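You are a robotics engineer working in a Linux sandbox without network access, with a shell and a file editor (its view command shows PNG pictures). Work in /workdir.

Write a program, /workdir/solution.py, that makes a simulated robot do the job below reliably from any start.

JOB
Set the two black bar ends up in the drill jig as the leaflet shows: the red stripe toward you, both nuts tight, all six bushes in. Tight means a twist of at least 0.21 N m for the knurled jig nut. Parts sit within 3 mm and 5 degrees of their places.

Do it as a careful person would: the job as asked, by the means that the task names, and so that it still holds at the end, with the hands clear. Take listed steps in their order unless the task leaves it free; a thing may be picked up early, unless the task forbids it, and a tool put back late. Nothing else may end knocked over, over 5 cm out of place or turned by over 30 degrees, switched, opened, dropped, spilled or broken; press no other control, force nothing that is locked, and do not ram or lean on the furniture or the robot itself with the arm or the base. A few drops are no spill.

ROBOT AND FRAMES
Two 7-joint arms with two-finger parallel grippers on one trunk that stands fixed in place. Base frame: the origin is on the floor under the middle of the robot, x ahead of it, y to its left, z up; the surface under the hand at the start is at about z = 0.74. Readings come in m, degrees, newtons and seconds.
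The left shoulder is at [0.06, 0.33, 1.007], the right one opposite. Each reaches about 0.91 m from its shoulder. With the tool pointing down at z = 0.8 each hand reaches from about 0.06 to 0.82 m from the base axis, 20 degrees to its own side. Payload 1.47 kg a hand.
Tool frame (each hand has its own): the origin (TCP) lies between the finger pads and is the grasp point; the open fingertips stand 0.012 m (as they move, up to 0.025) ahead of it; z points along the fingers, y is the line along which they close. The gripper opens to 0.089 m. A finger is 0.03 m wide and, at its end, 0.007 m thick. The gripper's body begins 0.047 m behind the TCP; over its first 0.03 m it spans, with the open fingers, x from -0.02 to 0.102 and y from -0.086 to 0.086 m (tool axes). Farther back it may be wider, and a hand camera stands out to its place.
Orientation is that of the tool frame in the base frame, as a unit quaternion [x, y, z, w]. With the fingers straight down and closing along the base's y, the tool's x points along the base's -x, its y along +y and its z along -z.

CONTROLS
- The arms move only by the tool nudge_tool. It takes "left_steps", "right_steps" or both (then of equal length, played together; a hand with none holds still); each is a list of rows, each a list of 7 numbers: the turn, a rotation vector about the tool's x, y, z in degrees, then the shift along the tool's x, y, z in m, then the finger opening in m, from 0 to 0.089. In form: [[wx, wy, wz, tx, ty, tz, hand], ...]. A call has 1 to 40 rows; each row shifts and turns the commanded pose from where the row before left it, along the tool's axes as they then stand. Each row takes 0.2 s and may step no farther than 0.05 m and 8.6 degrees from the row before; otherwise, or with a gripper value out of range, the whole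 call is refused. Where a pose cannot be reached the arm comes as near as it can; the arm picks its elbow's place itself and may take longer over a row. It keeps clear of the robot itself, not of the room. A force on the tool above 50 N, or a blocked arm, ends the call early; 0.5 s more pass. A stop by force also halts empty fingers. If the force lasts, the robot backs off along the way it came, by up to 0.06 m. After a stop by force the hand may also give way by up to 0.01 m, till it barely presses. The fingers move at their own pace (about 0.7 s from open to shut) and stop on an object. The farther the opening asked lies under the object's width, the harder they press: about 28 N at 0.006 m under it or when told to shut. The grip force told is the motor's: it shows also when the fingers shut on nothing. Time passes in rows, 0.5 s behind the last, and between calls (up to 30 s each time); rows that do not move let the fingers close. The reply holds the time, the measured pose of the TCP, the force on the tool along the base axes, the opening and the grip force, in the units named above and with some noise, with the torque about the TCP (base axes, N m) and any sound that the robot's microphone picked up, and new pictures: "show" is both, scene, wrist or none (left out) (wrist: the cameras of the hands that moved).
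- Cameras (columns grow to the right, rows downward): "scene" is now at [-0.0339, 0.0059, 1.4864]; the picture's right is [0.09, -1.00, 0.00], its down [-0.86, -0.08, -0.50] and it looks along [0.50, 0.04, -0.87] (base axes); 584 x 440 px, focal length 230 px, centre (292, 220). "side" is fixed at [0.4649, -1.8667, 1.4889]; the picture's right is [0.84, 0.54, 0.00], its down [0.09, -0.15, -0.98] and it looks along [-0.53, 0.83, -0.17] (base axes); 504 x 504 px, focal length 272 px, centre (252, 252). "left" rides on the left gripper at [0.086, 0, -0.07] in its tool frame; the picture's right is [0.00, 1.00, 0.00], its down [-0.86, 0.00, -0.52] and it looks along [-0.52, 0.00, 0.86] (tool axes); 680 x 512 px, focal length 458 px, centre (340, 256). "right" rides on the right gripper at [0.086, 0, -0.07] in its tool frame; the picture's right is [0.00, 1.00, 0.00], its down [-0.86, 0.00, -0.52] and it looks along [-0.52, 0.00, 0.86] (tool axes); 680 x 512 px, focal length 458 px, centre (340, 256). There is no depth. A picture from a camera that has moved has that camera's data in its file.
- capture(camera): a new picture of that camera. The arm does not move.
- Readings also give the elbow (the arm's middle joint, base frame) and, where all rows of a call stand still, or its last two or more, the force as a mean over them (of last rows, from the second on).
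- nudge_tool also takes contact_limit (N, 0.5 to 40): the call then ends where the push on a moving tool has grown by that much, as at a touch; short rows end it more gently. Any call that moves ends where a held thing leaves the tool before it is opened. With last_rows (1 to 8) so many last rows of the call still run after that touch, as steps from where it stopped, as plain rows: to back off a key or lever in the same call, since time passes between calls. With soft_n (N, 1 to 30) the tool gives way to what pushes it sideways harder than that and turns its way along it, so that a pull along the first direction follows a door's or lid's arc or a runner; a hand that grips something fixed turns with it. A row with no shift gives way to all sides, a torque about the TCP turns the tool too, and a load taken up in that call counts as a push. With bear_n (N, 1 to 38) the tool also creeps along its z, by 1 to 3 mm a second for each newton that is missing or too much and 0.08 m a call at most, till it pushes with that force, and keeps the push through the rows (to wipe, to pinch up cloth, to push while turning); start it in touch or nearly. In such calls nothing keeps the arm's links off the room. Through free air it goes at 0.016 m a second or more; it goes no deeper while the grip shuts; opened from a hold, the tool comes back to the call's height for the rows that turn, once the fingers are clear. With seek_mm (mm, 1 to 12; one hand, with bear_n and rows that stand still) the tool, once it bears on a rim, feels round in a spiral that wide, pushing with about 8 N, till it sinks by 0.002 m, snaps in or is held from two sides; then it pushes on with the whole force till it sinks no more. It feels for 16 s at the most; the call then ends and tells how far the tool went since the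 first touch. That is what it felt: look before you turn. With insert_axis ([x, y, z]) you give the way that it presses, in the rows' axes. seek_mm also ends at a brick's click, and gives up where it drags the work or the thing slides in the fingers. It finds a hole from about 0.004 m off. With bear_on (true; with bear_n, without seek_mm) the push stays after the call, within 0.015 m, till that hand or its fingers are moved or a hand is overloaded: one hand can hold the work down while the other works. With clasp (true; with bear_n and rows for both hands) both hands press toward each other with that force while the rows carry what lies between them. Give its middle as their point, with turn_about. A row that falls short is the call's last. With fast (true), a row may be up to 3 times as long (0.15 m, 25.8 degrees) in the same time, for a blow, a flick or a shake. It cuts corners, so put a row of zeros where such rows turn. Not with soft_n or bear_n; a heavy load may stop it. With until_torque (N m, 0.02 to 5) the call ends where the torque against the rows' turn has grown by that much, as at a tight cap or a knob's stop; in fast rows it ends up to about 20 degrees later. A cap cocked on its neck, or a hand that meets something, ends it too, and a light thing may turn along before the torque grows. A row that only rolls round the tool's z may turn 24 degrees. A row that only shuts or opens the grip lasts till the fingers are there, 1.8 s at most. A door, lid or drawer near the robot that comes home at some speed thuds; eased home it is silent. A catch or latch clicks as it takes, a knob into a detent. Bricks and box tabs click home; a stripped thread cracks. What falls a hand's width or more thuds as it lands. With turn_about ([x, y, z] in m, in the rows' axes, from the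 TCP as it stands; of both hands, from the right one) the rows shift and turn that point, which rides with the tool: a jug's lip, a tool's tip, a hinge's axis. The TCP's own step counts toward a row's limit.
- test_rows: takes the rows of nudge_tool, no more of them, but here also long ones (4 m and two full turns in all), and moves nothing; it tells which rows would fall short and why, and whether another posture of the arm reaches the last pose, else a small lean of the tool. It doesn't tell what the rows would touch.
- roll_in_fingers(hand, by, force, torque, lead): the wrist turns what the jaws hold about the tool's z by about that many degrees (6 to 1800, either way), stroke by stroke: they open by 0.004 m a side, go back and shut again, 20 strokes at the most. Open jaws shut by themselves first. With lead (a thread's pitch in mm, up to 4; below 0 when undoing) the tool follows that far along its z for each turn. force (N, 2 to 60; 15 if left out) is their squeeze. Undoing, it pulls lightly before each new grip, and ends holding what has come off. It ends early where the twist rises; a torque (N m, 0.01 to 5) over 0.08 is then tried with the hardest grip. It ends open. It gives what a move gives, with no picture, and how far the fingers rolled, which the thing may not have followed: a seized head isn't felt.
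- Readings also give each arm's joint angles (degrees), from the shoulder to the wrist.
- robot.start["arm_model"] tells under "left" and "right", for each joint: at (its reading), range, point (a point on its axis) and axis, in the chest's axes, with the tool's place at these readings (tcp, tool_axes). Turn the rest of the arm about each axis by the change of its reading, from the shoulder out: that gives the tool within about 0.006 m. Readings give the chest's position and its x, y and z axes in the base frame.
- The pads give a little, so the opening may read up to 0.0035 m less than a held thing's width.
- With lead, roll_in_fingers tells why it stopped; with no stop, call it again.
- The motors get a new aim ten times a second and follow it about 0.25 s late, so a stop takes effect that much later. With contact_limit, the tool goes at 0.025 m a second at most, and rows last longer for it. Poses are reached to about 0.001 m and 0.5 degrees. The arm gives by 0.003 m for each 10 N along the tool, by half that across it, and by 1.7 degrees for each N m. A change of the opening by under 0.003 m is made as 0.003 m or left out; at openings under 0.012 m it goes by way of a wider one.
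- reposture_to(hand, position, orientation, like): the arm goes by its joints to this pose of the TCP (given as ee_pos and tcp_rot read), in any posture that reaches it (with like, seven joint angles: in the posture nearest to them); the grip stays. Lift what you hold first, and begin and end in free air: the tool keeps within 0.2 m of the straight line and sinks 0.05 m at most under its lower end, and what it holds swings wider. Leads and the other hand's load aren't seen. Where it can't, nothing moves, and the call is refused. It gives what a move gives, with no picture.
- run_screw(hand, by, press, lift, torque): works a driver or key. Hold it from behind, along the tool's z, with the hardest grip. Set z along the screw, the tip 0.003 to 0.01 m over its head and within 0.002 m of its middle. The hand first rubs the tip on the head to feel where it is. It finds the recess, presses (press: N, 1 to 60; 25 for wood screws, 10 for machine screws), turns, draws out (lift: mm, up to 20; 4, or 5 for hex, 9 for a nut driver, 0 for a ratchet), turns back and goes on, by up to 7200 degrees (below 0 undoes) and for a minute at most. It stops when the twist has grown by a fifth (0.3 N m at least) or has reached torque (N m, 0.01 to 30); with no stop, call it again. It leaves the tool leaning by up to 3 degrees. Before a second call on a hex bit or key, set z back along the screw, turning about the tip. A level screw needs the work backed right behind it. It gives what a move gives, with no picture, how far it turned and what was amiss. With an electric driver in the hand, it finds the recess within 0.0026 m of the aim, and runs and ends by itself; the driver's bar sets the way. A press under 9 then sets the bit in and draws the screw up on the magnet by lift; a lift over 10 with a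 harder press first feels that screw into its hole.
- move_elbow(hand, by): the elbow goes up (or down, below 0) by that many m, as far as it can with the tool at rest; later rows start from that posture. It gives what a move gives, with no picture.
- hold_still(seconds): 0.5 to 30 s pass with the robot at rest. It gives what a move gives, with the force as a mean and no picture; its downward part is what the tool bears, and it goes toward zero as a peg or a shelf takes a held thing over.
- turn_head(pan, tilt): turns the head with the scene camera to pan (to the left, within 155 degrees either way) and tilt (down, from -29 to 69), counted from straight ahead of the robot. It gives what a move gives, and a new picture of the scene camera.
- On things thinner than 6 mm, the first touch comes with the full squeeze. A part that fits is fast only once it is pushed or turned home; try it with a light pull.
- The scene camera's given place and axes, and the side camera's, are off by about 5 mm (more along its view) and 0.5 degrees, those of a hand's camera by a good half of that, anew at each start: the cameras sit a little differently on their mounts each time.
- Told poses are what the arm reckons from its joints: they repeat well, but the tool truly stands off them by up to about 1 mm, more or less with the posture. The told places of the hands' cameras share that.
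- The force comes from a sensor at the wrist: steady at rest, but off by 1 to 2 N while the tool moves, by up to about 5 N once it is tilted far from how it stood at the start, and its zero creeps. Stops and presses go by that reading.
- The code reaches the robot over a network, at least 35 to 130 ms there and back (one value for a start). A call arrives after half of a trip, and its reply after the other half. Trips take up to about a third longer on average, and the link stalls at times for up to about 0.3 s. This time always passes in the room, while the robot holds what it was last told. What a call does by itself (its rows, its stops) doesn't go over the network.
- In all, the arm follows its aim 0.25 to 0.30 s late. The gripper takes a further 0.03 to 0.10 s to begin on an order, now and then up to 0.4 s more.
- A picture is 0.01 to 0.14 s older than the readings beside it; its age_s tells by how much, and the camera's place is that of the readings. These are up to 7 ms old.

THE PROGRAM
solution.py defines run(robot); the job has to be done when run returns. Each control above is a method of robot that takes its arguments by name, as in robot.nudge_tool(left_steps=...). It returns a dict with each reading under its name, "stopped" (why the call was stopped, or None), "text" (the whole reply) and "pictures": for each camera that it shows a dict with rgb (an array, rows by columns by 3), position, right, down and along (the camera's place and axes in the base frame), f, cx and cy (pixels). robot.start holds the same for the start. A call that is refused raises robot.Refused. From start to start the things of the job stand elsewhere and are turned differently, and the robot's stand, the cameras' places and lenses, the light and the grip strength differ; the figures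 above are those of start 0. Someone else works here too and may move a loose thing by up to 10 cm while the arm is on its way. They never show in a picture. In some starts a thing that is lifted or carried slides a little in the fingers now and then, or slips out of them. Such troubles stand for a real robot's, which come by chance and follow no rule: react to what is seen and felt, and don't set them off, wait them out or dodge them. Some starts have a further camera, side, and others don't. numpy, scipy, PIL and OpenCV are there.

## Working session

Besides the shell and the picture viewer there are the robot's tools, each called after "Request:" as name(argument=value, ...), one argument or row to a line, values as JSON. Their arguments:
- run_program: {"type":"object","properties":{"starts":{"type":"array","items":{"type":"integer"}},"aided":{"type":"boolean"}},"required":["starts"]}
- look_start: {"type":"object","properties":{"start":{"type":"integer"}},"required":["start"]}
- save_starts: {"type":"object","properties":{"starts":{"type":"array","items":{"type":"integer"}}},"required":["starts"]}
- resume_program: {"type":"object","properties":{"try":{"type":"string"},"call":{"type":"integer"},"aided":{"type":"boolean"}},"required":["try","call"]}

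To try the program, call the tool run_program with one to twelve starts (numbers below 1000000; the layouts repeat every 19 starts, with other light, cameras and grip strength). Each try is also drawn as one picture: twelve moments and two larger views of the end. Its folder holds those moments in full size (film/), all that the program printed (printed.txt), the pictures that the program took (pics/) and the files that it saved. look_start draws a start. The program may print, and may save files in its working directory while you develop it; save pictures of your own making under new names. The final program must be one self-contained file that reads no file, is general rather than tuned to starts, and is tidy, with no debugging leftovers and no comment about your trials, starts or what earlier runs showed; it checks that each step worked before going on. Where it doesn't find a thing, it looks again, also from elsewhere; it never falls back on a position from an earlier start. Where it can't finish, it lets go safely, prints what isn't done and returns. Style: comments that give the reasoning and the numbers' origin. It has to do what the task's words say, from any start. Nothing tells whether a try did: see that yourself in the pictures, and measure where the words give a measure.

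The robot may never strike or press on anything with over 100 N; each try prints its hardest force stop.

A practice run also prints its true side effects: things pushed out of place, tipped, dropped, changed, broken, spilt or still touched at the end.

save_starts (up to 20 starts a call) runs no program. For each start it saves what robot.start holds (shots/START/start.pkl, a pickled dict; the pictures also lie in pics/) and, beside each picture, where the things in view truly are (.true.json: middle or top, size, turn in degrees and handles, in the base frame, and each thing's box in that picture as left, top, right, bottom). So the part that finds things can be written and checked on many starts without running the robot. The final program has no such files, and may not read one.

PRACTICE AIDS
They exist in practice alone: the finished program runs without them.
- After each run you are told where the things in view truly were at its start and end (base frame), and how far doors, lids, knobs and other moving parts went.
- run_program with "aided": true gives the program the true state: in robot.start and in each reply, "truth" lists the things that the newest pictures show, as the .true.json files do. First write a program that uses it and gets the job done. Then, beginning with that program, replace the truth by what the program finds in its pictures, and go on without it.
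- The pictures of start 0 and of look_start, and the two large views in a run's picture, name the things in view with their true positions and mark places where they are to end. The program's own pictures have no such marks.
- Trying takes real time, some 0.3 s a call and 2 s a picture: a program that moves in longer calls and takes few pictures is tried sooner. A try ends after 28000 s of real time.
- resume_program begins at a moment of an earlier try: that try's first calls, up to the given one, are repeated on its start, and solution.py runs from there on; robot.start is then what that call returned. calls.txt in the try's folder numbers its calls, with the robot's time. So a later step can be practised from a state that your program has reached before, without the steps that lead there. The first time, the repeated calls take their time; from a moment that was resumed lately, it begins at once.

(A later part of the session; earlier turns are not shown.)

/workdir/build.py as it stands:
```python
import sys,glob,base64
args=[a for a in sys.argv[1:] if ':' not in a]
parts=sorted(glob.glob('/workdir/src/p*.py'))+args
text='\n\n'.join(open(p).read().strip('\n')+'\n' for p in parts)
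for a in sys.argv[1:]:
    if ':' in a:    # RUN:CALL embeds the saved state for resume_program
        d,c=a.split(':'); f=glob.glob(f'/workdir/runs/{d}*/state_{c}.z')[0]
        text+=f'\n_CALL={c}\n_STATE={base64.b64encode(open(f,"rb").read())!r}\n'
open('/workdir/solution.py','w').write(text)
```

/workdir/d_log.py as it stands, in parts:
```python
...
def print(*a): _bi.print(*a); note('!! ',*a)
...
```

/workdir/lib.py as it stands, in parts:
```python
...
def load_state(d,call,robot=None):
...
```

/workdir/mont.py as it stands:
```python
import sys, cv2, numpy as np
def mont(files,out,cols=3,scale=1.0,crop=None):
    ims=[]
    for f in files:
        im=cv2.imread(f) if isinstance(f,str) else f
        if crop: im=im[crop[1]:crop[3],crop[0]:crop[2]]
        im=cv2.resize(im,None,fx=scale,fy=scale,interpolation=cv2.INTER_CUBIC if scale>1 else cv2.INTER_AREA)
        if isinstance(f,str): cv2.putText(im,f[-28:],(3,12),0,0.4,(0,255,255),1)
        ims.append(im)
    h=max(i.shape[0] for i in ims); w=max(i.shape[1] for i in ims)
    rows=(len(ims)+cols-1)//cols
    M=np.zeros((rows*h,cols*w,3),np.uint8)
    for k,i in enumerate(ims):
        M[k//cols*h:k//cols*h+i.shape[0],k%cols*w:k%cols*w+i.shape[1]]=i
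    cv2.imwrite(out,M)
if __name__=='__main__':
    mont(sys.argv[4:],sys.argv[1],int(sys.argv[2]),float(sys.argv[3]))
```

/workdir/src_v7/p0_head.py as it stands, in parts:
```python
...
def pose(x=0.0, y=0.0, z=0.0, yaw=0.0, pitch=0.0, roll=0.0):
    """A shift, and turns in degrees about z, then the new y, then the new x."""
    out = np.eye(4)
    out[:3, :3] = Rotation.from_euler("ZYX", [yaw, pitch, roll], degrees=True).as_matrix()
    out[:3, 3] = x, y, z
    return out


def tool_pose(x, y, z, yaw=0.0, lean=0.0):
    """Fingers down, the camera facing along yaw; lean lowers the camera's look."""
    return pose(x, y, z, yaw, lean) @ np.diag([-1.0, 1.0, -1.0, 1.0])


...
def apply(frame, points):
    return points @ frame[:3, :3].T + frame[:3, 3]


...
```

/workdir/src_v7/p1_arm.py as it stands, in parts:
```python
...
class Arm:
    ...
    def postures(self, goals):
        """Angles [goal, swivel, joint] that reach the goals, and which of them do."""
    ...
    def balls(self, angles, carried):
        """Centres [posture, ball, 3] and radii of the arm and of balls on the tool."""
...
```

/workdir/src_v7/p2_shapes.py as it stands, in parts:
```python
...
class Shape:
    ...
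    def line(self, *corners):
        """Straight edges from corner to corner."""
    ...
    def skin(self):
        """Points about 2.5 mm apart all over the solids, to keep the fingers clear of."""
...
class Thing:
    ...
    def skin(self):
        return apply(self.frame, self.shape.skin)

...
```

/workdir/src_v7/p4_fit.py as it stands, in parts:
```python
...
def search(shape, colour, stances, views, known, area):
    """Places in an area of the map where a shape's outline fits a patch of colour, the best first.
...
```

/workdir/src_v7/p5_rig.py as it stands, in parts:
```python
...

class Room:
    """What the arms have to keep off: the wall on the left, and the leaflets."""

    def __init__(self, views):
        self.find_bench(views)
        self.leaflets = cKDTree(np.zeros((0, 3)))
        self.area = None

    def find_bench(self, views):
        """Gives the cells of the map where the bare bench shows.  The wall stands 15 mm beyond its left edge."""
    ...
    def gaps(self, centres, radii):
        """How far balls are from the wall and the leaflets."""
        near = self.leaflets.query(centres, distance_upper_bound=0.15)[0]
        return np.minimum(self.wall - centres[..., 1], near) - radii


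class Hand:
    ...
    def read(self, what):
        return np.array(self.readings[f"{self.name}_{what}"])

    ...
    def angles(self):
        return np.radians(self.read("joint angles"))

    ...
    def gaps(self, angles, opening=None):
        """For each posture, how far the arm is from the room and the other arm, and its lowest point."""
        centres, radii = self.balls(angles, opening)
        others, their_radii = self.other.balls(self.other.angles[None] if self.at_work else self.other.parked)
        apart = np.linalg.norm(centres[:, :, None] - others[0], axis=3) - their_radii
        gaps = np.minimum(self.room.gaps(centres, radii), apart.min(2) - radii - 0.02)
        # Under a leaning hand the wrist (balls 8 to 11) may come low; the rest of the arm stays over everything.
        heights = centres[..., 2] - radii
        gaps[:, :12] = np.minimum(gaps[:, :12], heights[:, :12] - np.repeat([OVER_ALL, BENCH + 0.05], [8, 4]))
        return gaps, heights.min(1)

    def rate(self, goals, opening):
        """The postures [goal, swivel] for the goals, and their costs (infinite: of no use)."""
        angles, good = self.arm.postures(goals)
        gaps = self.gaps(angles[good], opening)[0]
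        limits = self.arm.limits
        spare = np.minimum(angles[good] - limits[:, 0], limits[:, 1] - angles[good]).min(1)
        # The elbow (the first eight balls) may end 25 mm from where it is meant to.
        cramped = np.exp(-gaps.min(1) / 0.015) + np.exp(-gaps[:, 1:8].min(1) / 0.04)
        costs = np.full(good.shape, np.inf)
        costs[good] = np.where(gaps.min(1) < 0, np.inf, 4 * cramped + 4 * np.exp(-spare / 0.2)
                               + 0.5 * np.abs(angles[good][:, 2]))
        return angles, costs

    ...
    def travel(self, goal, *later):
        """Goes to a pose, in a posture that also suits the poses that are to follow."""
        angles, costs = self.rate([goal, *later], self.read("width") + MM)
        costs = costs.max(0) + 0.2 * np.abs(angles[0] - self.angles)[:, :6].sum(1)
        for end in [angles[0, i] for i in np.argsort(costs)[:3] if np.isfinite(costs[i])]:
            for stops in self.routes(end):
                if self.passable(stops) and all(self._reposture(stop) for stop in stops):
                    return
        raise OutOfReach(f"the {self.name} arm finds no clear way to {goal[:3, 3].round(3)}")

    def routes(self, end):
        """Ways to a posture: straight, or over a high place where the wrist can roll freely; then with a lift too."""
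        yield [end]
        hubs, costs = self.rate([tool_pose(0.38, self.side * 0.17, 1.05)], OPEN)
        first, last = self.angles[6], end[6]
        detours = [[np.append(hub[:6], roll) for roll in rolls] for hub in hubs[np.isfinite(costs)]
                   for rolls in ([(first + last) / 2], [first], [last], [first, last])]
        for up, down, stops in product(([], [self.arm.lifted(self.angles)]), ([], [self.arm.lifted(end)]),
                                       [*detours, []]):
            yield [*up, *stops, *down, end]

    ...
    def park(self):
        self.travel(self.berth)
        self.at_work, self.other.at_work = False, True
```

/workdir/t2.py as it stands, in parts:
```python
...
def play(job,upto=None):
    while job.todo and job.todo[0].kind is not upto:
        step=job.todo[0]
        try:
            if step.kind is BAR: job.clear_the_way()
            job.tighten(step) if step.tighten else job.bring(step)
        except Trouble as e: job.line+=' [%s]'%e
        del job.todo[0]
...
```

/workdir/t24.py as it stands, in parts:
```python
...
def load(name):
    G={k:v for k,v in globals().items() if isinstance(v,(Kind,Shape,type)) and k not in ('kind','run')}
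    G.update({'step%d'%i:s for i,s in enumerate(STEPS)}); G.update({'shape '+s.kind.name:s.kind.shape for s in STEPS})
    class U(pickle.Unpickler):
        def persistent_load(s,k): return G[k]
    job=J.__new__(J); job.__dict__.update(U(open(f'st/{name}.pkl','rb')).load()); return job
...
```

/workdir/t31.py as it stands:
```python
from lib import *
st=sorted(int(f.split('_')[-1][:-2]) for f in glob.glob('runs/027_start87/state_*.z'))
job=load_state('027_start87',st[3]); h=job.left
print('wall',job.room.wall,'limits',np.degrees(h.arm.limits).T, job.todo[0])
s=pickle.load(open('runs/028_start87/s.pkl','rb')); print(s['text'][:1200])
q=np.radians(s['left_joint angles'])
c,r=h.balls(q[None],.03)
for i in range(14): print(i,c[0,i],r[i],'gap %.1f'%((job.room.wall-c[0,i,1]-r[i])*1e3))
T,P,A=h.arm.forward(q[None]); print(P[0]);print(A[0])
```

```bash
cd /workdir && python3 build.py && cat t2.py t26.py t22.py && ls st | tr '\n' ' ' && cat >> t31.py <<'E'
for q in ([12,-24,-20,162,120,24,-139],[13,-24,-22,162,120,24,-140],[15,-24,-22,162,120,22,-139],[9,-24,-16,162,117,25,-135],[27,-24,0,126,0,77,-15],[-41,-24,20,64,22,89,-9],[-49,-18,40,112,21,84,-103],[-30,-26,20,150,10,55,-4]):
    print(q,(h.gaps(np.radians([q]),.03)[0][0,:13]*1e3).round())
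E
python3 t31.py | tail -8
```

```text
from lib import *
def note(*a): pass
class J(Job):
    line=''; whim=0
    def drag_out(s,part):
        class Stop(Exception): pass
        for h in s.hands:
            h.set_fingers=lambda w:0
            def feel(goal,*a,h=h):
                d=goal[:3,3]-h.aim[:3,3]; part.frame=shifted(part.frame,d); s.line+=' drag(%d,%d)'%tuple(d[:2]*1e3)
            h.feel=feel; h.wipe=lambda d,f,h=h,feel=feel: feel(shifted(h.aim,d))
        rf=s.reach_for
        def reach(part,hand,grip,frame):
            T=frame@grip.tool; s.line+=' nip:%s w%d lean%d cost%.1f'%(hand.name[0],grip.width*1e3,round(np.degrees(np.arccos(min(1,-T[2,2])))),grip.cost); s.nip=apply(T,hand_shape(grip.wide).skin); rf(part,hand,grip,frame)
        s.reach_for=reach
        try: Job.drag_out(s,part)
        finally:
            del s.reach_for
            for h in s.hands: del h.set_fingers,h.feel,h.wipe
    def reach_for(s,part,hand,grip,frame):
        part.frame=frame; s.change_to(hand); tool=frame@grip.tool
        s.left.robot.state[hand.name+'_width']=hand.readings[hand.name+'_width']=grip.wide
        hand.travel(*stations(tool))
    def calibrate(s):
        if s.hand is s.left and not s.jig_by: return Job.calibrate(s)
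        s.jig_by[s.hand]=s.jig.frame; s.hand.travel(tool_pose(.42,.0,.94,180))
    def take(s,part,hand,grip,frame):
        s.reach_for(part,hand,grip,frame)
        G=part.kind.grips; k=[g is grip for g in G]; s.cur=part
        s.line+=' '+part.kind.name[:3]+':'+hand.name[0]+(str(k.index(True)) if any(k) else 'L%d'%round(np.degrees(np.arccos(-(frame@grip.tool)[2,2]))))
        s.left.robot.state[hand.name+'_width']=hand.readings[hand.name+'_width']=grip.width
        hand.part,hand.grip=part,grip; part.base=hand; part.place=inverse(grip.tool)
    def go(s,frame):
        hand=s.hand; cost,frame=s.best_turn(hand,hand.part,frame,hand.grip); tool=frame@hand.grip.tool
        try: hand.travel(*stations(tool))
        finally: hand.let_go(None)
        return frame
    def put_down(s,spot):
        s.line+='>(%d,%d%s)'%(spot[0,3]*1e3,spot[1,3]*1e3,'' if upright(spot) else ' side'); s.cur.frame=s.go(spot)
    def insert(s,base,seat): f=s.go(base.frame@seat); s.cur.base=base; s.cur.frame=f
    def confirm(s,part,z,allowed): part.frame=at_height(part.frame,z+(allowed if part.kind is NUT else 0))
    def withdraw(s,*a): pass
    def tighten(s,step):
        nut=min((p for p in s.seated if p.kind is NUT),key=lambda part: distance(part.frame,s.jig.frame@step.seat)); c=s.plan(nut,nut.frame,nut.frame)
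        s.line+=' T' if c else ' [noT]'
        if c: s.reach_for(nut,*c); nut.frame=at_height(nut.frame,(s.jig.frame@step.seat)[2,3])
    def overview(s,a): return s.V[2:6]
    def views_from(s,tools): return s.V[6:10]
def offline(d):
    i=int(d.split('start')[1])%19; raw=pickle.load(open(d+'/views.pkl','rb')); job=J(Fake(i)); cams={h.name:h.camera for h in job.hands}
    for c in cams.values(): c.wood=None
    job.V=[View(p,cams[h],T,w) for h,p,T,w,_ in raw[:10]]; job.start_views=job.V[:2]; job.V[0].colour; job.V[1].colour
    job.survey(0); job.left.travel(tool_pose(.45,.1,.94,180)); return job
def play(job,upto=None):
    while job.todo and job.todo[0].kind is not upto:
        step=job.todo[0]
        try:
            if step.kind is BAR: job.clear_the_way()
            job.tighten(step) if step.tighten else job.bring(step)
        except Trouble as e: job.line+=' [%s]'%e
        del job.todo[0]
if __name__=='__main__':
  for d in sorted(glob.glob('runs/01[45]_start*')):
    i=int(d.split('start')[1])
    if len(sys.argv)>1 and str(i) not in sys.argv[1:]: continue
    t0=time.time(); job=offline(d); job.line='%d n%d: '%(i,len(job.parts)); play(job)
    print(job.line.replace(':l0','').replace(':l1','').replace(':l3',''),'%.0fs'%(time.time()-t0),flush=True)
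# Monte Carlo of the planner: case n -> a moved or dropped part
from t24 import *
KINDS=(SPIGOT,SADDLE,BAR,SLEEVE,PLATE,WASHER,NUT,SMALL,MIDDLE,LARGE)
def case(n):
    rng=np.random.default_rng(n); moved=n%3==0
    kind=rng.choice([SADDLE,BAR,BAR,SLEEVE,PLATE,PLATE,NUT]) if moved else rng.choice(KINDS); L=rng.integers(19)
    job=load(f'L{L}_{kind.name[:3]}'); job.line=''
    if kind is BAR: job.clear_the_way()
    if kind is not PLATE and rng.random()<.5: job.bring(job.todo[0]); del job.todo[0]
    part=max((p for p in job.parts if p.kind is kind),key=lambda p:p.frame[1,3]); F0=part.frame
    O=job.obstacles(part,job.jig.frame,1); O=O[O[:,2]<BENCH+.035]
    pts=cKDTree(O[:,:2]); solids=[t for t in job.known if t is not part]; mid=kind.shape.skin.mean(0)
    seat=((job.plate if kind in BUSHES else job.jig).frame@job.todo[0].seat)[:3,3]
    for _ in range(5000):
        if moved:
            rest=kind.rests[rng.integers(1,3)] if kind is BAR and rng.random()<.4 else kind.rests[0]
            a=rng.uniform(0,6.3); c=apply(F0,mid)+rng.uniform(.04,.1)*np.r_[np.cos(a),np.sin(a),0]; yaw=yaw_of(F0)+rng.uniform(-15,15); least=.008
        else:
            rest=kind.rests[0] if kind in (PLATE,WASHER) else kind.rests[min(1,len(kind.rests)-1)] if rng.random()<.4 else kind.rests[rng.integers(min(4,len(kind.rests)))]
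            if kind is BAR and rest[1]>100: rest=kind.rests[2]
            c=apply(F0,mid); c=c+(seat-c)*rng.uniform(0,1)**2+rng.normal(size=3)*(.02 if kind in (PLATE,BAR,SADDLE) else .045); yaw=yaw_of(F0)+rng.normal()*25 if kind is PLATE else rng.uniform(0,360); least=.001
        F=pose(yaw=yaw)@kind.stances(rest,BENCH,360)[0]; F=shifted(F,(c-apply(F,mid))*(1,1,0)); sk=apply(F,kind.shape.skin)
        ij=((sk-MAP[0,0])[:,:2]/CELL).round().astype(int)
        if (ij>=0).all() and (ij<job.room.area.shape).all() and job.room.area[ij[:,0],ij[:,1]].all() and pts.query(sk[:,:2])[0].min()>least and min(t.outside(sk[::5]).min() for t in solids)>0: break
    else: return None
    if not moved and kind.repeats<=90 and not upright(F) and abs(F[2,2])<.5 and rng.random()<.4:   # rolls on till it meets something
        way=np.cross(F[:3,2],UP)*rng.choice([-1,1]); way=unit(way)
        for s in range(1,80):
            if pts.query((sk+way*s*MM)[:,:2])[0].min()<.001: F=shifted(F,way*(s-1)*MM); break
    part.base=None; part.frame=F
    for o in job.parts:
        if o.kind is kind and o is not part: o.kind=Kind('x',o.shape,'metal',360,[],0)
    job.line=''; job.about='%d L%d %s %s %s (%d,%d) gap %.0f'%(n,L,'moved' if moved else 'fell',kind.name,rest,*(part.skin.mean(0)[:2]*1e3),pts.query(part.skin[:,:2])[0].min()*1e3)
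    return job,part
def trial(n):
    if isinstance(n,str):
        job=load(n[1:]); job.line=''; job.about=n; kind=job.todo[0].kind; part=max((p for p in job.parts if p.kind is kind),key=lambda p:p.frame[1,3]); c=job,part
    else: c=case(n)
    if not c: return
    job,part=c; t0=time.time(); errs=[]
    for attempt in range(1,5):
        try:
            job.whim=max(attempt-2,0)
            if job.hand.part: job.hand.let_go(None)
            job.bring(job.todo[0]); res='ok'; break
        except Trouble as e:
            errs.append(str(e)[:40]); res='FAIL'
            if 'no hand' in str(e): break
    print(job.about,res,job.line,errs or '','%.0fs'%(time.time()-t0),flush=True)
if __name__=='__main__':
    a=sys.argv[1:]
    for n in (range(*map(int,a[0].split(':'))) if ':' in a[0] else [x if x[0]=='s' else int(x) for x in a]): trial(n)
from lib import *
def pics(run):
    d=glob.glob(f'/workdir/runs/{run}*')[0]; out=[]
    for f in sorted(glob.glob(d+'/pics/*_left.json')+glob.glob(d+'/pics/*_right.json'),key=lambda f:(int(os.path.basename(f).split('_')[0]),f)):
        p=json.load(open(f)); p['file']=f[:-4]+'png'; p['n']=int(os.path.basename(f).split('_')[0]); p['hand']=f.split('_')[-1][:-5]; out.append(p)
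    return out
_st=pickle.load(open('/workdir/shots/0/start.pkl','rb')); _v=View(_st['pictures']['left'],Camera(),tool_of(_st,'left'),.089); _M=inverse(_v.told)@_v.tool
def mkview(p,cam,w=.089):
    q=dict(p,rgb=cv2.imread(p['file'])[:,:,::-1]); v=View(q,cam,np.eye(4),w); v.tool=v.told@_M; v.fingers.frame=v.tool; v.n=p['n']; return v
def tool(p):
    T=np.eye(4); T[:3,:3]=np.array([p[k] for k in ('right','down','along')]).T; T[:3,3]=p['position']; return T@_M
if __name__=='__main__':
    P=pics(sys.argv[1])
    if len(sys.argv)==2: print(' '.join('%d%s(%d,%d,%d)'%(p['n'],p['hand'][0],*(tool(p)[:3,3]*1e3).round()) for p in P))
    else:
        ims=[cv2.imread(p['file']) for n in sys.argv[2:] for p in P if p['n']==int(n)]
        ims=[(255*(i/255)**.75).astype(np.uint8) for i in ims]; k=2 if len(ims)<=4 else 3
        while len(ims)%k: ims.append(ims[0]*0)
        im=np.vstack([np.hstack(ims[i:i+k]) for i in range(0,len(ims),k)]); cv2.imwrite('v/a.png',cv2.resize(im,None,fx=1300/im.shape[1],fy=1300/im.shape[1],interpolation=cv2.INTER_AREA))
58.pkl 62a.pkl 62b.pkl 69.pkl L0_bar.pkl L0_bri.pkl L0_lar.pkl L0_mid.pkl L0_nut.pkl L0_sad.pkl L0_sle.pkl L0_sma.pkl L0_spi.pkl L0_was.pkl L10_bar.pkl L10_bri.pkl L10_lar.pkl L10_mid.pkl L10_nut.pkl L10_sad.pkl L10_sle.pkl L10_sma.pkl L10_spi.pkl L10_was.pkl L11_bar.pkl L11_bri.pkl L11_lar.pkl L11_mid.pkl L11_nut.pkl L11_sad.pkl L11_sle.pkl L11_sma.pkl L11_spi.pkl L11_was.pkl L12_bar.pkl L12_bri.pkl L12_lar.pkl L12_mid.pkl L12_nut.pkl L12_sad.pkl L12_sle.pkl L12_sma.pkl L12_spi.pkl L12_was.pkl L13_bar.pkl L13_bri.pkl L13_lar.pkl L13_mid.pkl L13_nut.pkl L13_sad.pkl L13_sle.pkl L13_sma.pkl L13_spi.pkl L13_was.pkl L14_bar.pkl L14_bri.pkl L14_lar.pkl L14_mid.pkl L14_nut.pkl L14_sad.pkl L14_sle.pkl L14_sma.pkl L14_spi.pkl L14_was.pkl L15_bar.pkl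 L15_bri.pkl L15_lar.pkl L15_mid.pkl L15_nut.pkl L15_sad.pkl L15_sle.pkl L15_sma.pkl L15_spi.pkl L15_was.pkl L16_bar.pkl L16_bri.pkl L16_lar.pkl L16_mid.pkl L16_nut.pkl L16_sad.pkl L16_sle.pkl L16_sma.pkl L16_spi.pkl L16_was.pkl L17_bar.pkl L17_bri.pkl L17_lar.pkl L17_mid.pkl L17_nut.pkl L17_sad.pkl L17_sle.pkl L17_sma.pkl L17_spi.pkl L17_was.pkl L18_bar.pkl L18_bri.pkl L18_lar.pkl L18_mid.pkl L18_nut.pkl L18_sad.pkl L18_sle.pkl L18_sma.pkl L18_spi.pkl L18_was.pkl L1_bar.pkl L1_bri.pkl L1_lar.pkl L1_mid.pkl L1_nut.pkl L1_sad.pkl L1_sle.pkl L1_sma.pkl L1_spi.pkl L1_was.pkl L2_bar.pkl L2_bri.pkl L2_lar.pkl L2_mid.pkl L2_nut.pkl L2_sad.pkl L2_sle.pkl L2_sma.pkl L2_spi.pkl L2_was.pkl L3_bar.pkl L3_bri.pkl L3_lar.pkl L3_mid.pkl L3_nut.pkl L3_sad.pkl L3_sle.pkl L3_sma.pkl L3_spi.pkl L3_was.pkl L4_bar.pkl L4_bri.pkl L4_lar.pkl L4_mid.pkl L4_nut.pkl L4_sad.pkl L4_sle.pkl L4_sma.pkl L4_spi.pkl L4_was.pkl L5_bar.pkl L5_bri.pkl L5_lar.pkl L5_mid.pkl L5_nut.pkl L5_sad.pkl L5_sle.pkl L5_sma.pkl L5_spi.pkl L5_was.pkl L6_bar.pkl L6_bri.pkl L6_lar.pkl L6_mid.pkl L6_nut.pkl L6_sad.pkl L6_sle.pkl L6_sma.pkl L6_spi.pkl L6_was.pkl L7_bar.pkl L7_bri.pkl L7_lar.pkl L7_mid.pkl L7_nut.pkl L7_sad.pkl L7_sle.pkl L7_sma.pkl L7_spi.pkl L7_was.pkl L8_bar.pkl L8_bri.pkl L8_lar.pkl L8_mid.pkl L8_nut.pkl L8_sad.pkl L8_sle.pkl L8_sma.pkl L8_spi.pkl L8_was.pkl L9_bar.pkl L9_bri.pkl L9_lar.pkl L9_mid.pkl L9_nut.pkl L9_sad.pkl L9_sle.pkl L9_sma.pkl L9_spi.pkl L9_was.pkl [12, -24, -20, 162, 120, 24, -139] [ 78.  40.  94. 108.   9.   5.  62.  75.  43.  42.  91.  36.  60.]
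[13, -24, -22, 162, 120, 24, -140] [ 78.  39.  92. 104.   6.   1.  58.  71.  38.  37.  87.  33.  57.]
[15, -24, -22, 162, 120, 22, -139] [ 78.  39.  89. 102.   4.   1.  60.  75.  45.  45.  94.  39.  63.]
[9, -24, -16, 162, 117, 25, -135] [ 78.  41.  98. 115.  16.  14.  70.  82.  52.  50.  95.  37.  63.]
[27, -24, 0, 126, 0, 77, -15] [ 78.  36.  73. 105.  16.  32. 121. 171. 261. 296. 235. 273. 287.]
[-41, -24, 20, 64, 22, 89, -9] [ 78.  84. 166. 201. 109. 147. 183. 179. 219. 212. 144. 136. 150.]
[-49, -18, 40, 112, 21, 84, -103] [ 78.  87. 159. 202. 105. 128. 162. 153. 187. 178. 111.  98. 123.]
[-30, -26, 20, 150, 10, 55, -4] [ 78.  73. 156. 198. 101. 111. 141. 128. 157. 144.  78.  59.  72.]
```

```bash
cd /workdir && cat > t32.py <<'E'
from lib import *
import re
job=load_state('027_start87',127); h=job.left
D=[]
for d in ('027','029','030'):
    for l in open(glob.glob(f'runs/{d}_start87/log.txt')[0]):
        m=re.search(r' l repos.* q \[(.*?)\] like \[(.*?)\]',l)
        if m and 'STOP' not in l:
            q,k=[np.radians([float(x) for x in g.split()]) for g in m.groups()]
            a,b=[h.balls(x[None],.03)[0][0,:13] for x in (q,k)]
            D.append(np.r_[np.linalg.norm(a-b,axis=1)*1e3])
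D=np.array(D); print(len(D)); print(np.percentile(D,[50,90,100],axis=0).round())
# drift of q3 during rows
out=[]
for f in glob.glob('runs/0[12]*/log.txt'):
    q0={}
    for l in open(f):
        m=re.search(r'c\d+ (l|r) (\w+).* q3 (-?\d+)',l)
        if m:
            hnd,c,q=m.groups(); q=int(q)
            if c=='repos': q0[hnd]=q; out.append([0,abs(q-round(q/20)*20)])
            elif hnd in q0 and out: out[-1][0]=max(out[-1][0],abs(q-q0[hnd]))
out=np.array(out); print(len(out),np.percentile(out,[50,90,99,99.9,100],axis=0))
E
python3 t32.py
```

```text
84
[[ 0.  2.  2.  2.  3.  3.  3.  4.  4.  5.  4.  5.  5.]
 [ 0.  6.  5.  7.  7.  9.  8.  8.  8.  9.  9.  9.  9.]
 [ 0.  9.  8. 13. 13. 15. 13. 11. 11. 13. 13. 16. 16.]]
6397 [[  0.      1.   ]
 [  3.      5.   ]
 [ 29.04    9.   ]
 [ 61.416  10.   ]
 [107.     10.   ]]
```

```bash
cd /workdir && cat ed.py && python3 - <<'E'
p='src/p5_rig.py'; s=open(p).read()
s=s.replace("""        gaps = np.minimum(self.room.gaps(centres, radii), apart.min(2) - radii - 0.02)
""","""        gaps = self.room.gaps(centres, radii)
        gaps[:, 3:8] -= 0.02            # the elbow (balls 3 to 7) strays by up to 20 mm from where it is sent
        gaps = np.minimum(gaps, apart.min(2) - radii - 0.02)
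""")
s=s.replace("""        # The elbow (the first eight balls) may end 25 mm from where it is meant to.
        cramped = np.exp(-gaps.min(1) / 0.015) + np.exp(-gaps[:, 1:8].min(1) / 0.04)
""","""        # No sensor feels what the links touch, so room for them counts over a longer way than for the hand.
        cramped = np.exp(-gaps.min(1) / 0.015) + np.exp(-gaps[:, 1:8].min(1) / 0.03)
""")
s=s.replace("""        detours = [[np.append(hub[:6], roll) for roll in rolls] for hub in hubs[np.isfinite(costs)]
""","""        detours = [[np.append(hub[:6], roll) for roll in rolls] for hub in by_cost(hubs[0], costs[0])
""")
s=s.replace("""        for end in [angles[0, i] for i in np.argsort(costs)[:3] if np.isfinite(costs[i])]:
""","""        for end in by_cost(angles[0], costs)[:3]:
""")
s=s.replace("""class Room:
""",'''def by_cost(postures, costs):
    """The postures that are of use, the best first."""
    return [postures[index] for index in np.argsort(costs) if np.isfinite(costs[index])]


class Room:
''')
open(p,'w').write(s)
E
cat > t33.py <<'E'
# all layouts, planner only, from saved states
from t24 import *
for L in range(*map(int,sys.argv[1].split(':'))):
    t0=time.time(); job=load(f'L{L}_spi'); job.line='L%d wall %.0f: '%(L,job.room.wall*1e3)
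    n=[]
    for a in (0,2,3):
        spots = ((job.room.wall - 0.2, 90), (0.08, 90), (-0.05, -90), (0.2, -90)); k=0
        for y,yaw in spots:
            try: job.left.travel(tool_pose({0:.47,2:.6,3:.33}[a],y,1.08,yaw,10)); k+=1
            except OutOfReach: pass
        n.append(k)
    play(job); job.hand.park()
    print(n,job.line.replace(':l0','').replace(':l1','').replace(':l3',''),'%.0fs'%(time.time()-t0),flush=True)
E
export OPENBLAS_NUM_THREADS=1; (python3 t33.py 0:19:2 > o1.txt 2>&1 & python3 t33.py 1:19:2 > o2.txt 2>&1; wait); cat o1.txt o2.txt
```

```text
def sub(p,a,b):
    p='/workdir/src/'+p if '/' not in p else p
    s=open(p).read(); assert s.count(a)==1,(p,a,s.count(a)); open(p,'w').write(s.replace(a,b))
def cut(p,a,b,new):
    p='/workdir/src/'+p if '/' not in p else p
    s=open(p).read(); i=s.index(a); j=s.index(b,i) if b else len(s); open(p,'w').write(s[:i]+new+s[j:])
[4, 3, 4] L0 wall 549:  spi spi sad sad bri>(500,460) bar:l2 bar:l2 sle sle bri:l6 was:r0 was:r0 nut nut T T T sma:l2 sma:l2 mid mid lar lar 24s
[4, 3, 4] L2 wall 601:  spi spi sad sad bar:l2 bar:l2 sle sle bri:l6 was was nut nut T T T sma sma:l4 mid mid lar lar 22s
[4, 3, 4] L4 wall 551:  spi spi sad sad sle>(580,220) bar:l2 bar:l2 sle sle bri:l9 was:r0 was:r0 nut nut T T T sma sma mid mid lar lar 25s
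[4, 3, 4] L6 wall 499:  spi spi sad sad nut>(600,240) bar bar:l2 sle sle bri1 was was nut nut:r0 T T T sma:r4 sma:r4 mid:r3 mid:r3 lar:r3 lar:r3 26s
[4, 3, 4] L8 wall 601:  spi spi sad sad bar:l2 bar:l2 sle sle bri was was nut nut T T T sma sma mid mid lar lar 23s
[4, 3, 4] L10 wall 555:  spi spi sad sad bar:l2 bar:l2 sle sle bri:l6 was was nut nut T T T sma:l4 sma:l5 mid mid lar lar 25s
[4, 3, 4] L12 wall 599:  spi spi sad sad sle>(500,320) bar:l2 bar:l2 sle sle bri:l7 was was nut nut T T T sma:l2 sma mid mid lar lar 26s
[4, 3, 4] L14 wall 601:  spi:r0 spi:r0 sad sad nut>(340,20) bar:l2 bar:l2 sle sle bri1 was:r1>(320,160) was was nut nut T T T sma:l5 sma:l5 mid mid lar lar 28s
[4, 3, 4] L16 wall 501:  spi spi sad sad bar:l2 bar:l2 sle sle bri:l2 was was nut nut:r0 T T T sma:r4 sma:r4 mid:r3 mid:r3 lar:r3 lar:r3 21s
[4, 3, 4] L18 wall 549:  spi spi sad sad nut>(540,280) bar:l2 bar:l2 sle sle bri:l7 was was nut nut T T T sma:l2 sma:l2 mid mid lar lar 24s
[4, 3, 4] L1 wall 551:  spi spi sad sad bar:l2 bar:l2 sle sle bri1 was was nut nut T T T sma:l4 sma:l5 mid mid lar lar 24s
[4, 3, 4] L3 wall 551:  spi spi sad sad bar:l2 bar:l2 sle sle bri:l6 was was nut nut T T T sma:l2 sma:l2 mid:l5 mid:l5 lar:l4 lar:l4 22s
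[4, 3, 4] L5 wall 499:  spi:r0 spi:r0 sad:r0 sad:r0 bar:l2 bar:l2 sle sle bri:l9 was:r0 was:r0 nut nut T T T sma:l5 sma:l5 mid mid lar lar 23s
[4, 3, 4] L7 wall 501:  spi:r0 spi:r0 sad sad bar:l2 bar:l2 sle sle bri was:r0 was:r0 nut:r0 nut:r0 T T T sma:r1 sma:r0 mid:r3 mid:r3 lar:r3 lar:r3 24s
[4, 3, 4] L9 wall 551:  spi spi sad sad bar:l2 bar sle sle bri:l8 was was nut nut T T T sma:l4 sma:l4 mid mid lar lar 24s
[4, 3, 4] L11 wall 501:  spi spi sad sad bar:l2 bar:r0 sle sle bri:l6 was was nut nut T T T sma sma mid mid lar lar 24s
[4, 3, 4] L13 wall 501:  spi spi sad sad nut>(640,160) bar:l2 bar:l2 sle sle:r0 bri:r4 was:r0 was:r0 nut nut T T T sma sma mid mid lar lar 24s
[4, 3, 4] L15 wall 503:  spi spi sad sad nut>(560,240) bar:l2 bar:l2 sle sle bri:l4 was was nut nut:r0 T T T sma:r5 sma:r4 mid:r3 mid:r3 lar:r3 lar:r3 25s
[4, 3, 4] L17 wall 551:  spi spi sad sad>(440,300) sad nut>(620,-39) bar:l2 bar:l2 sle sle bri:l7 was was nut nut T T T sma:l2 sma:l2 mid:l5 mid:l5 lar:l4 lar:l4 25s
```

```bash
cd /workdir && export OPENBLAS_NUM_THREADS=1; (python3 t29.py 0:76:2 > o1.txt 2>&1 & python3 t29.py 1:76:2 > o2.txt 2>&1; wait); cat o1.txt o2.txt | sort -n > mc_bar.txt; grep -c ' ok ' mc_bar.txt; grep -v ' ok ' mc_bar.txt | cut -c1-330; grep ' ok ' mc_bar.txt | grep '\[' | cut -c1-250
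```

```text
Still running in the background as job /tmp/bash_jobs.1000/027bb5bdc8de (pid 3800).
```

```bash
cat /tmp/bash_jobs.1000/027bb5bdc8de/stdout /tmp/bash_jobs.1000/027bb5bdc8de/stderr; cd /workdir; wc -l mc_bar.txt; head -24 mc_bar.txt | cut -c1-150
```

```text
68
6 L6 (3.6, -85.7) (468,355) yaw -4 gap 97 FAIL  bar:lL6>(640,320 side) ['the left arm finds no clear way to [0.42', 'the left arm finds no clear way to [0.42', 'the left arm finds no clear way to [0.42', 'the left arm finds no clear way to [0.42'] 51s
9 L9 (3.6, 85.7) (470,314) yaw -6 gap 64 FAIL  ['no hand can take the bar end'] 84s
11 L11 (3.6, -85.7) (518,-224) yaw 53 gap 16 FAIL  nip:l w22 lean0 cost-7.0 drag(42,42) nip:l w22 lean0 cost-7.0 drag(7,12) ['the bar end was hemmed in, and has been ', 'the bar end was hemmed in, and has been ', 'no hand can take the bar end'] 138s
18 L18 (3.6, -85.7) (449,-134) yaw -152 gap 12 FAIL  nip:l w22 lean0 cost-7.0 drag(57,15) ['the bar end was hemmed in, and has been ', 'no hand can take the bar end'] 98s
43 L5 (3.6, 85.7) (474,381) yaw -148 gap 40 FAIL  ['the left arm finds no clear way to [0.41', 'the left arm finds no clear way to [0.41', 'the left arm finds no clear way to [0.41', 'the left arm finds no clear way to [0.41'] 148s
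52 L14 (3.6, 85.7) (458,391) yaw -161 gap 28 FAIL  sle:l0>(480,320) nip:l w22 lean0 cost-7.0 drag(0,60) ['the bar end was hemmed in, and has been ', 'no hand can take the bar end'] 266s
66 L9 (3.6, 85.7) (437,344) yaw 170 gap 67 FAIL  nip:l w22 lean0 cost-7.0 drag(12,-21) ['the bar end was hemmed in, and has been ', 'no hand can take the bar end'] 198s
68 L11 (3.6, -85.7) (515,-237) yaw -170 gap 2 FAIL  nip:r w20 lean0 cost-6.9 drag(42,42) ['the bar end was hemmed in, and has been ', 'no hand can take the bar end'] 101s
76 mc_bar.txt
0 L0 (3.6, -85.7) (477,344) yaw -97 gap 5 ok  bar:lL6>(400,320 side) bar:lL60>(540,-39) bar:l2  14s
1 L1 (3.6, -85.7) (578,441) yaw -166 gap 37 ok  bar:lL60>(520,380) bar:l2  3s
2 L2 (3.6, 85.7) (542,-78) yaw -143 gap 64 ok  bar:lL6>(560,0 side) bar:rL60>(560,-19) bar:r0  9s
3 L3 (3.6, 85.7) (487,-103) yaw 57 gap 4 ok  bar:lL6>(400,300 side) bar:lL60>(580,340) bar:l0  26s
4 L4 (3.6, -85.7) (522,368) yaw -141 gap 88 ok  bar:lL6>(380,260 side) bar:lL60>(600,340) bar:l0  11s
5 L5 (3.6, 85.7) (340,365) yaw 19 gap 75 ok  bar:lL60>(500,380) bar:l0  2s
6 L6 (3.6, -85.7) (468,355) yaw -4 gap 97 FAIL  bar:lL6>(640,320 side) ['the left arm finds no clear way to [0.42', 'the left arm finds no clear way t
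7 L7 (3.6, -85.7) (471,330) yaw 108 gap 28 ok  bar:lL31>(500,-99 side) bar:rL60>(500,-99) bar:r0  9s
8 L8 (3.6, 85.7) (498,-7) yaw -46 gap 18 ok  bar:rL6>(680,0 side) bar:rL60>(560,480) bar:l0  10s
9 L9 (3.6, 85.7) (470,314) yaw -6 gap 64 FAIL  ['no hand can take the bar end'] 84s
10 L10 (3.6, 85.7) (599,407) yaw 121 gap 39 ok  bar:lL6>(600,280 side) bar:lL60>(540,440) bar:l2  12s
11 L11 (3.6, -85.7) (518,-224) yaw 53 gap 16 FAIL  nip:l w22 lean0 cost-7.0 drag(42,42) nip:l w22 lean0 cost-7.0 drag(7,12) ['the bar end was hemmed i
12 L12 (3.6, -85.7) (549,-57) yaw 125 gap 56 ok  bar:lL6>(560,0 side) bar:lL60>(500,-19) bar:l2  9s
13 L13 (3.6, -85.7) (479,301) yaw 27 gap 24 ok  bar:lL6>(660,260 side) bar:lL60>(580,380) bar:l2  18s
14 L14 (3.6, -85.7) (469,468) yaw -10 gap 112 ok  bar:lL6>(480,340 side) bar:lL60>(540,400) bar:l0  10s
15 L15 (3.6, -85.7) (552,352) yaw -154 gap 63 ok  bar:rL60>(660,-119) bar:r2  2s
16 L16 (3.6, -85.7) (546,272) yaw -136 gap 39 ok  bar:lL6>(640,240 side) bar:lL60>(640,300) bar:l0  28s
17 L17 (3.6, 85.7) (519,378) yaw -139 gap 48 ok  bar:rL60>(580,340) bar:l2  2s
18 L18 (3.6, -85.7) (449,-134) yaw -152 gap 12 FAIL  nip:l w22 lean0 cost-7.0 drag(57,15) ['the bar end was hemmed in, and has been ', 'no hand can ta
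19 L0 (3.6, 85.7) (421,-110) yaw 111 gap 35 ok  bar:lL6>(420,-39 side) bar:rL60>(500,-59) bar:r0  6s
20 L1 (3.6, 85.7) (487,-88) yaw -4 gap 47 ok  bar:lL6>(540,-59 side) bar:lL60>(500,-139) bar:l0  27s
21 L2 (3.6, 85.7) (603,389) yaw -132 gap 79 ok  bar:rL60>(600,340) bar:l2  2s
22 L3 (3.6, 85.7) (641,-133) yaw -58 gap 47 ok  bar:lL26>(400,300 side) bar:lL60>(580,340) bar:l0  27s
23 L4 (3.6, 85.7) (522,379) yaw -124 gap 81 ok  bar:rL60>(520,280) bar:l0  2s
```

```bash
cd /workdir && sed -n '/^def bar_shape/,/^def /p' src/p2_shapes.py; sed -n '/^def finger_shape/,/^def hand/p' src/p2_shapes.py; cat > t34.py <<'E'
from lib import *
C=BAR.shape.corners
print(BAR.shape.skin.mean(0)*1e3)
for com in ([50,0,14],[58,0,16],[66,0,18]):
    com=np.array(com)*MM; row=[]
    for roll in range(0,95,5):
        best=min((apply(T,com)[2]-apply(T,C)[:,2].min(),p) for p in np.arange(-5,12,.1) for T in [pose(pitch=p,roll=roll)])
        row.append('%d:%.1f(%.1f)'%(roll,best[0]*1e3,best[1]))
    print(' '.join(row))
E
python3 t34.py; cat e_drop.py | head -40
```

```text
def bar_shape():
    """The frame lies under the clamp ring; the tube runs along x and bends up by 40 degrees."""
    shape = Shape().post(0, 24, 16.3).rim((0, 0, 24), 16.1).rim((0, 0, 24), 12, side=1)
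    shape.rim((0, 0, 0), 16.1, side=-1).rim((0, 0, 0), 12, side=-1)
    shape.box((-28, -15), (-8, 8), (3, 21))                                     # the clamp's lugs
    knee, rise = np.array([98.2, 0, 12.5]), np.array([0.76, 0, 0.65])
    shape.rod((17, 0, 12.5), knee - (12, 0, 0), 11).rod(knee + 10 * rise, knee + 44 * rise, 11)
    shape.rod(knee - (12, 0, 0), knee + 10 * rise, 10.5, outline=False)
    return shape.rim(knee + 45.4 * rise, 9.8, rise)


def ring_shape(low, high, radius, bore, chamfer=0.5):
def finger_shape(opening):
    """The fingers and their links, in the tool frame."""
    half, tip = opening / 2 / MM, tip_length(opening) / MM
    shape = Shape()
    for side in (1, -1):
        shape.box((-15, 15), (side * half, side * (half + 7)), (tip - 42, tip))
        shape.box((-8, 8), (side * half, side * (half + 13)), (tip - 42, tip - 10))
        shape.solid([(x, side * (half + y), tip - z) for x in (-15, 15)
                     for y, z in ((0, 38), (17, 38), (50, 62), (40, 80), (-8, 70))])
    return shape


@cache
def hand_shape(opening):
[53.2069 -0.0077 16.5488]
0:13.3(1.2) 5:13.7(2.0) 10:14.2(2.9) 15:14.7(3.6) 20:15.1(4.3) 25:15.3(4.9) 30:15.6(5.4) 35:15.8(5.7) 40:15.9(6.0) 45:15.8(6.3) 50:15.9(6.3) 55:15.8(6.3) 60:15.6(6.3) 65:15.3(6.1) 70:15.0(5.7) 75:14.8(5.2) 80:14.5(4.6) 85:14.2(3.7) 90:14.3(2.3)
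0:15.1(1.2) 5:15.4(2.0) 10:15.7(2.9) 15:16.1(3.6) 20:16.4(4.3) 25:16.5(4.9) 30:16.6(5.4) 35:16.6(5.7) 40:16.6(6.0) 45:16.4(6.3) 50:16.3(6.3) 55:16.0(6.3) 60:15.7(6.3) 65:15.3(6.1) 70:14.9(5.7) 75:14.5(5.2) 80:14.2(4.6) 85:13.8(3.8) 90:14.0(2.3)
0:17.0(1.3) 5:17.1(2.0) 10:17.3(2.9) 15:17.5(3.6) 20:17.6(4.3) 25:17.6(4.9) 30:17.5(5.4) 35:17.5(5.7) 40:17.2(6.1) 45:16.9(6.3) 50:16.7(6.3) 55:16.3(6.3) 60:15.8(6.3) 65:15.3(6.1) 70:14.8(5.7) 75:14.3(5.2) 80:13.9(4.6) 85:13.5(3.8) 90:13.6(2.3)
def _insert(self, base, seat):
    hand, part = self.hand, self.hand.part
    depth = part.kind.depth; grip = hand.grip
    view, frame = self.hover(base.frame @ seat, depth + 12)
    seat = inverse(base.frame) @ frame
    fit(base, [view], (1, 1, 0.5, 0, 0, 0.3), self.known)
    home = base.frame @ seat
    out = unit((home[:3,3] - hand.arm.shoulder) * (1,1,0)); side = np.cross(UP, out)
    rng = np.random.default_rng(1)
    def tool(h, r=0, t=0):
        tip = apply(part.place, np.zeros(3))
        T = (home @ grip.tool).copy(); T[:3,3] = home[:3,3] + (UP*(depth+h) + out*r + side*t)*MM - T[:3,:3] @ tip
        return T
    def state():
        d = (part.frame[:3,3] - home[:3,3]) / MM; F = hand.read('force')
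        return 'r %5.2f t %5.2f h %5.2f F %4.1f %4.1f %4.1f' % (d@out, d@side, d[2]-depth, F@out, F@side, F[2])
    def go(T, still=1, **k):
        rows, hand.aim = hand.rows_to(T, 2*MM), T
        hand.nudge(rows + [np.zeros(6)]*still, **k)
    def true_z():
        hand.look()
        near = [t for t in _views[-1][4] if 'bush' in t['name'] and np.linalg.norm(np.array(t['centre'][:2]) - home[:2,3]) < 0.05]
        return [(np.array(t['centre'])*1e3).round(1).tolist() for t in near]
    for i in range(24):
        r, t = rng.uniform(-0.7, 0.7, 2)
        go(tool(2.0, r, t)); a = state()
        go(tool(-2.5, r, t)); b = state()
        hand.let_go(base); hand.set_fingers(grip.wide)
        z = true_z()
        note('#', i, a[:15], '|', b, '|', z)
        if not z: break
        up = z[0][2] - 807
        if abs(up) > 13: break
        go(shifted(home @ grip.tool, UP*max(up, 0)*MM))
        hand.set_fingers(grip.shut)
        hand.part, hand.grip = part, grip; part.base = hand; part.place = inverse(grip.tool)
        go(tool(6))
        self.see_hold(); note('# hold', _six(grip.tool @ part.place))
    raise SystemExit
Job.insert = _insert
```

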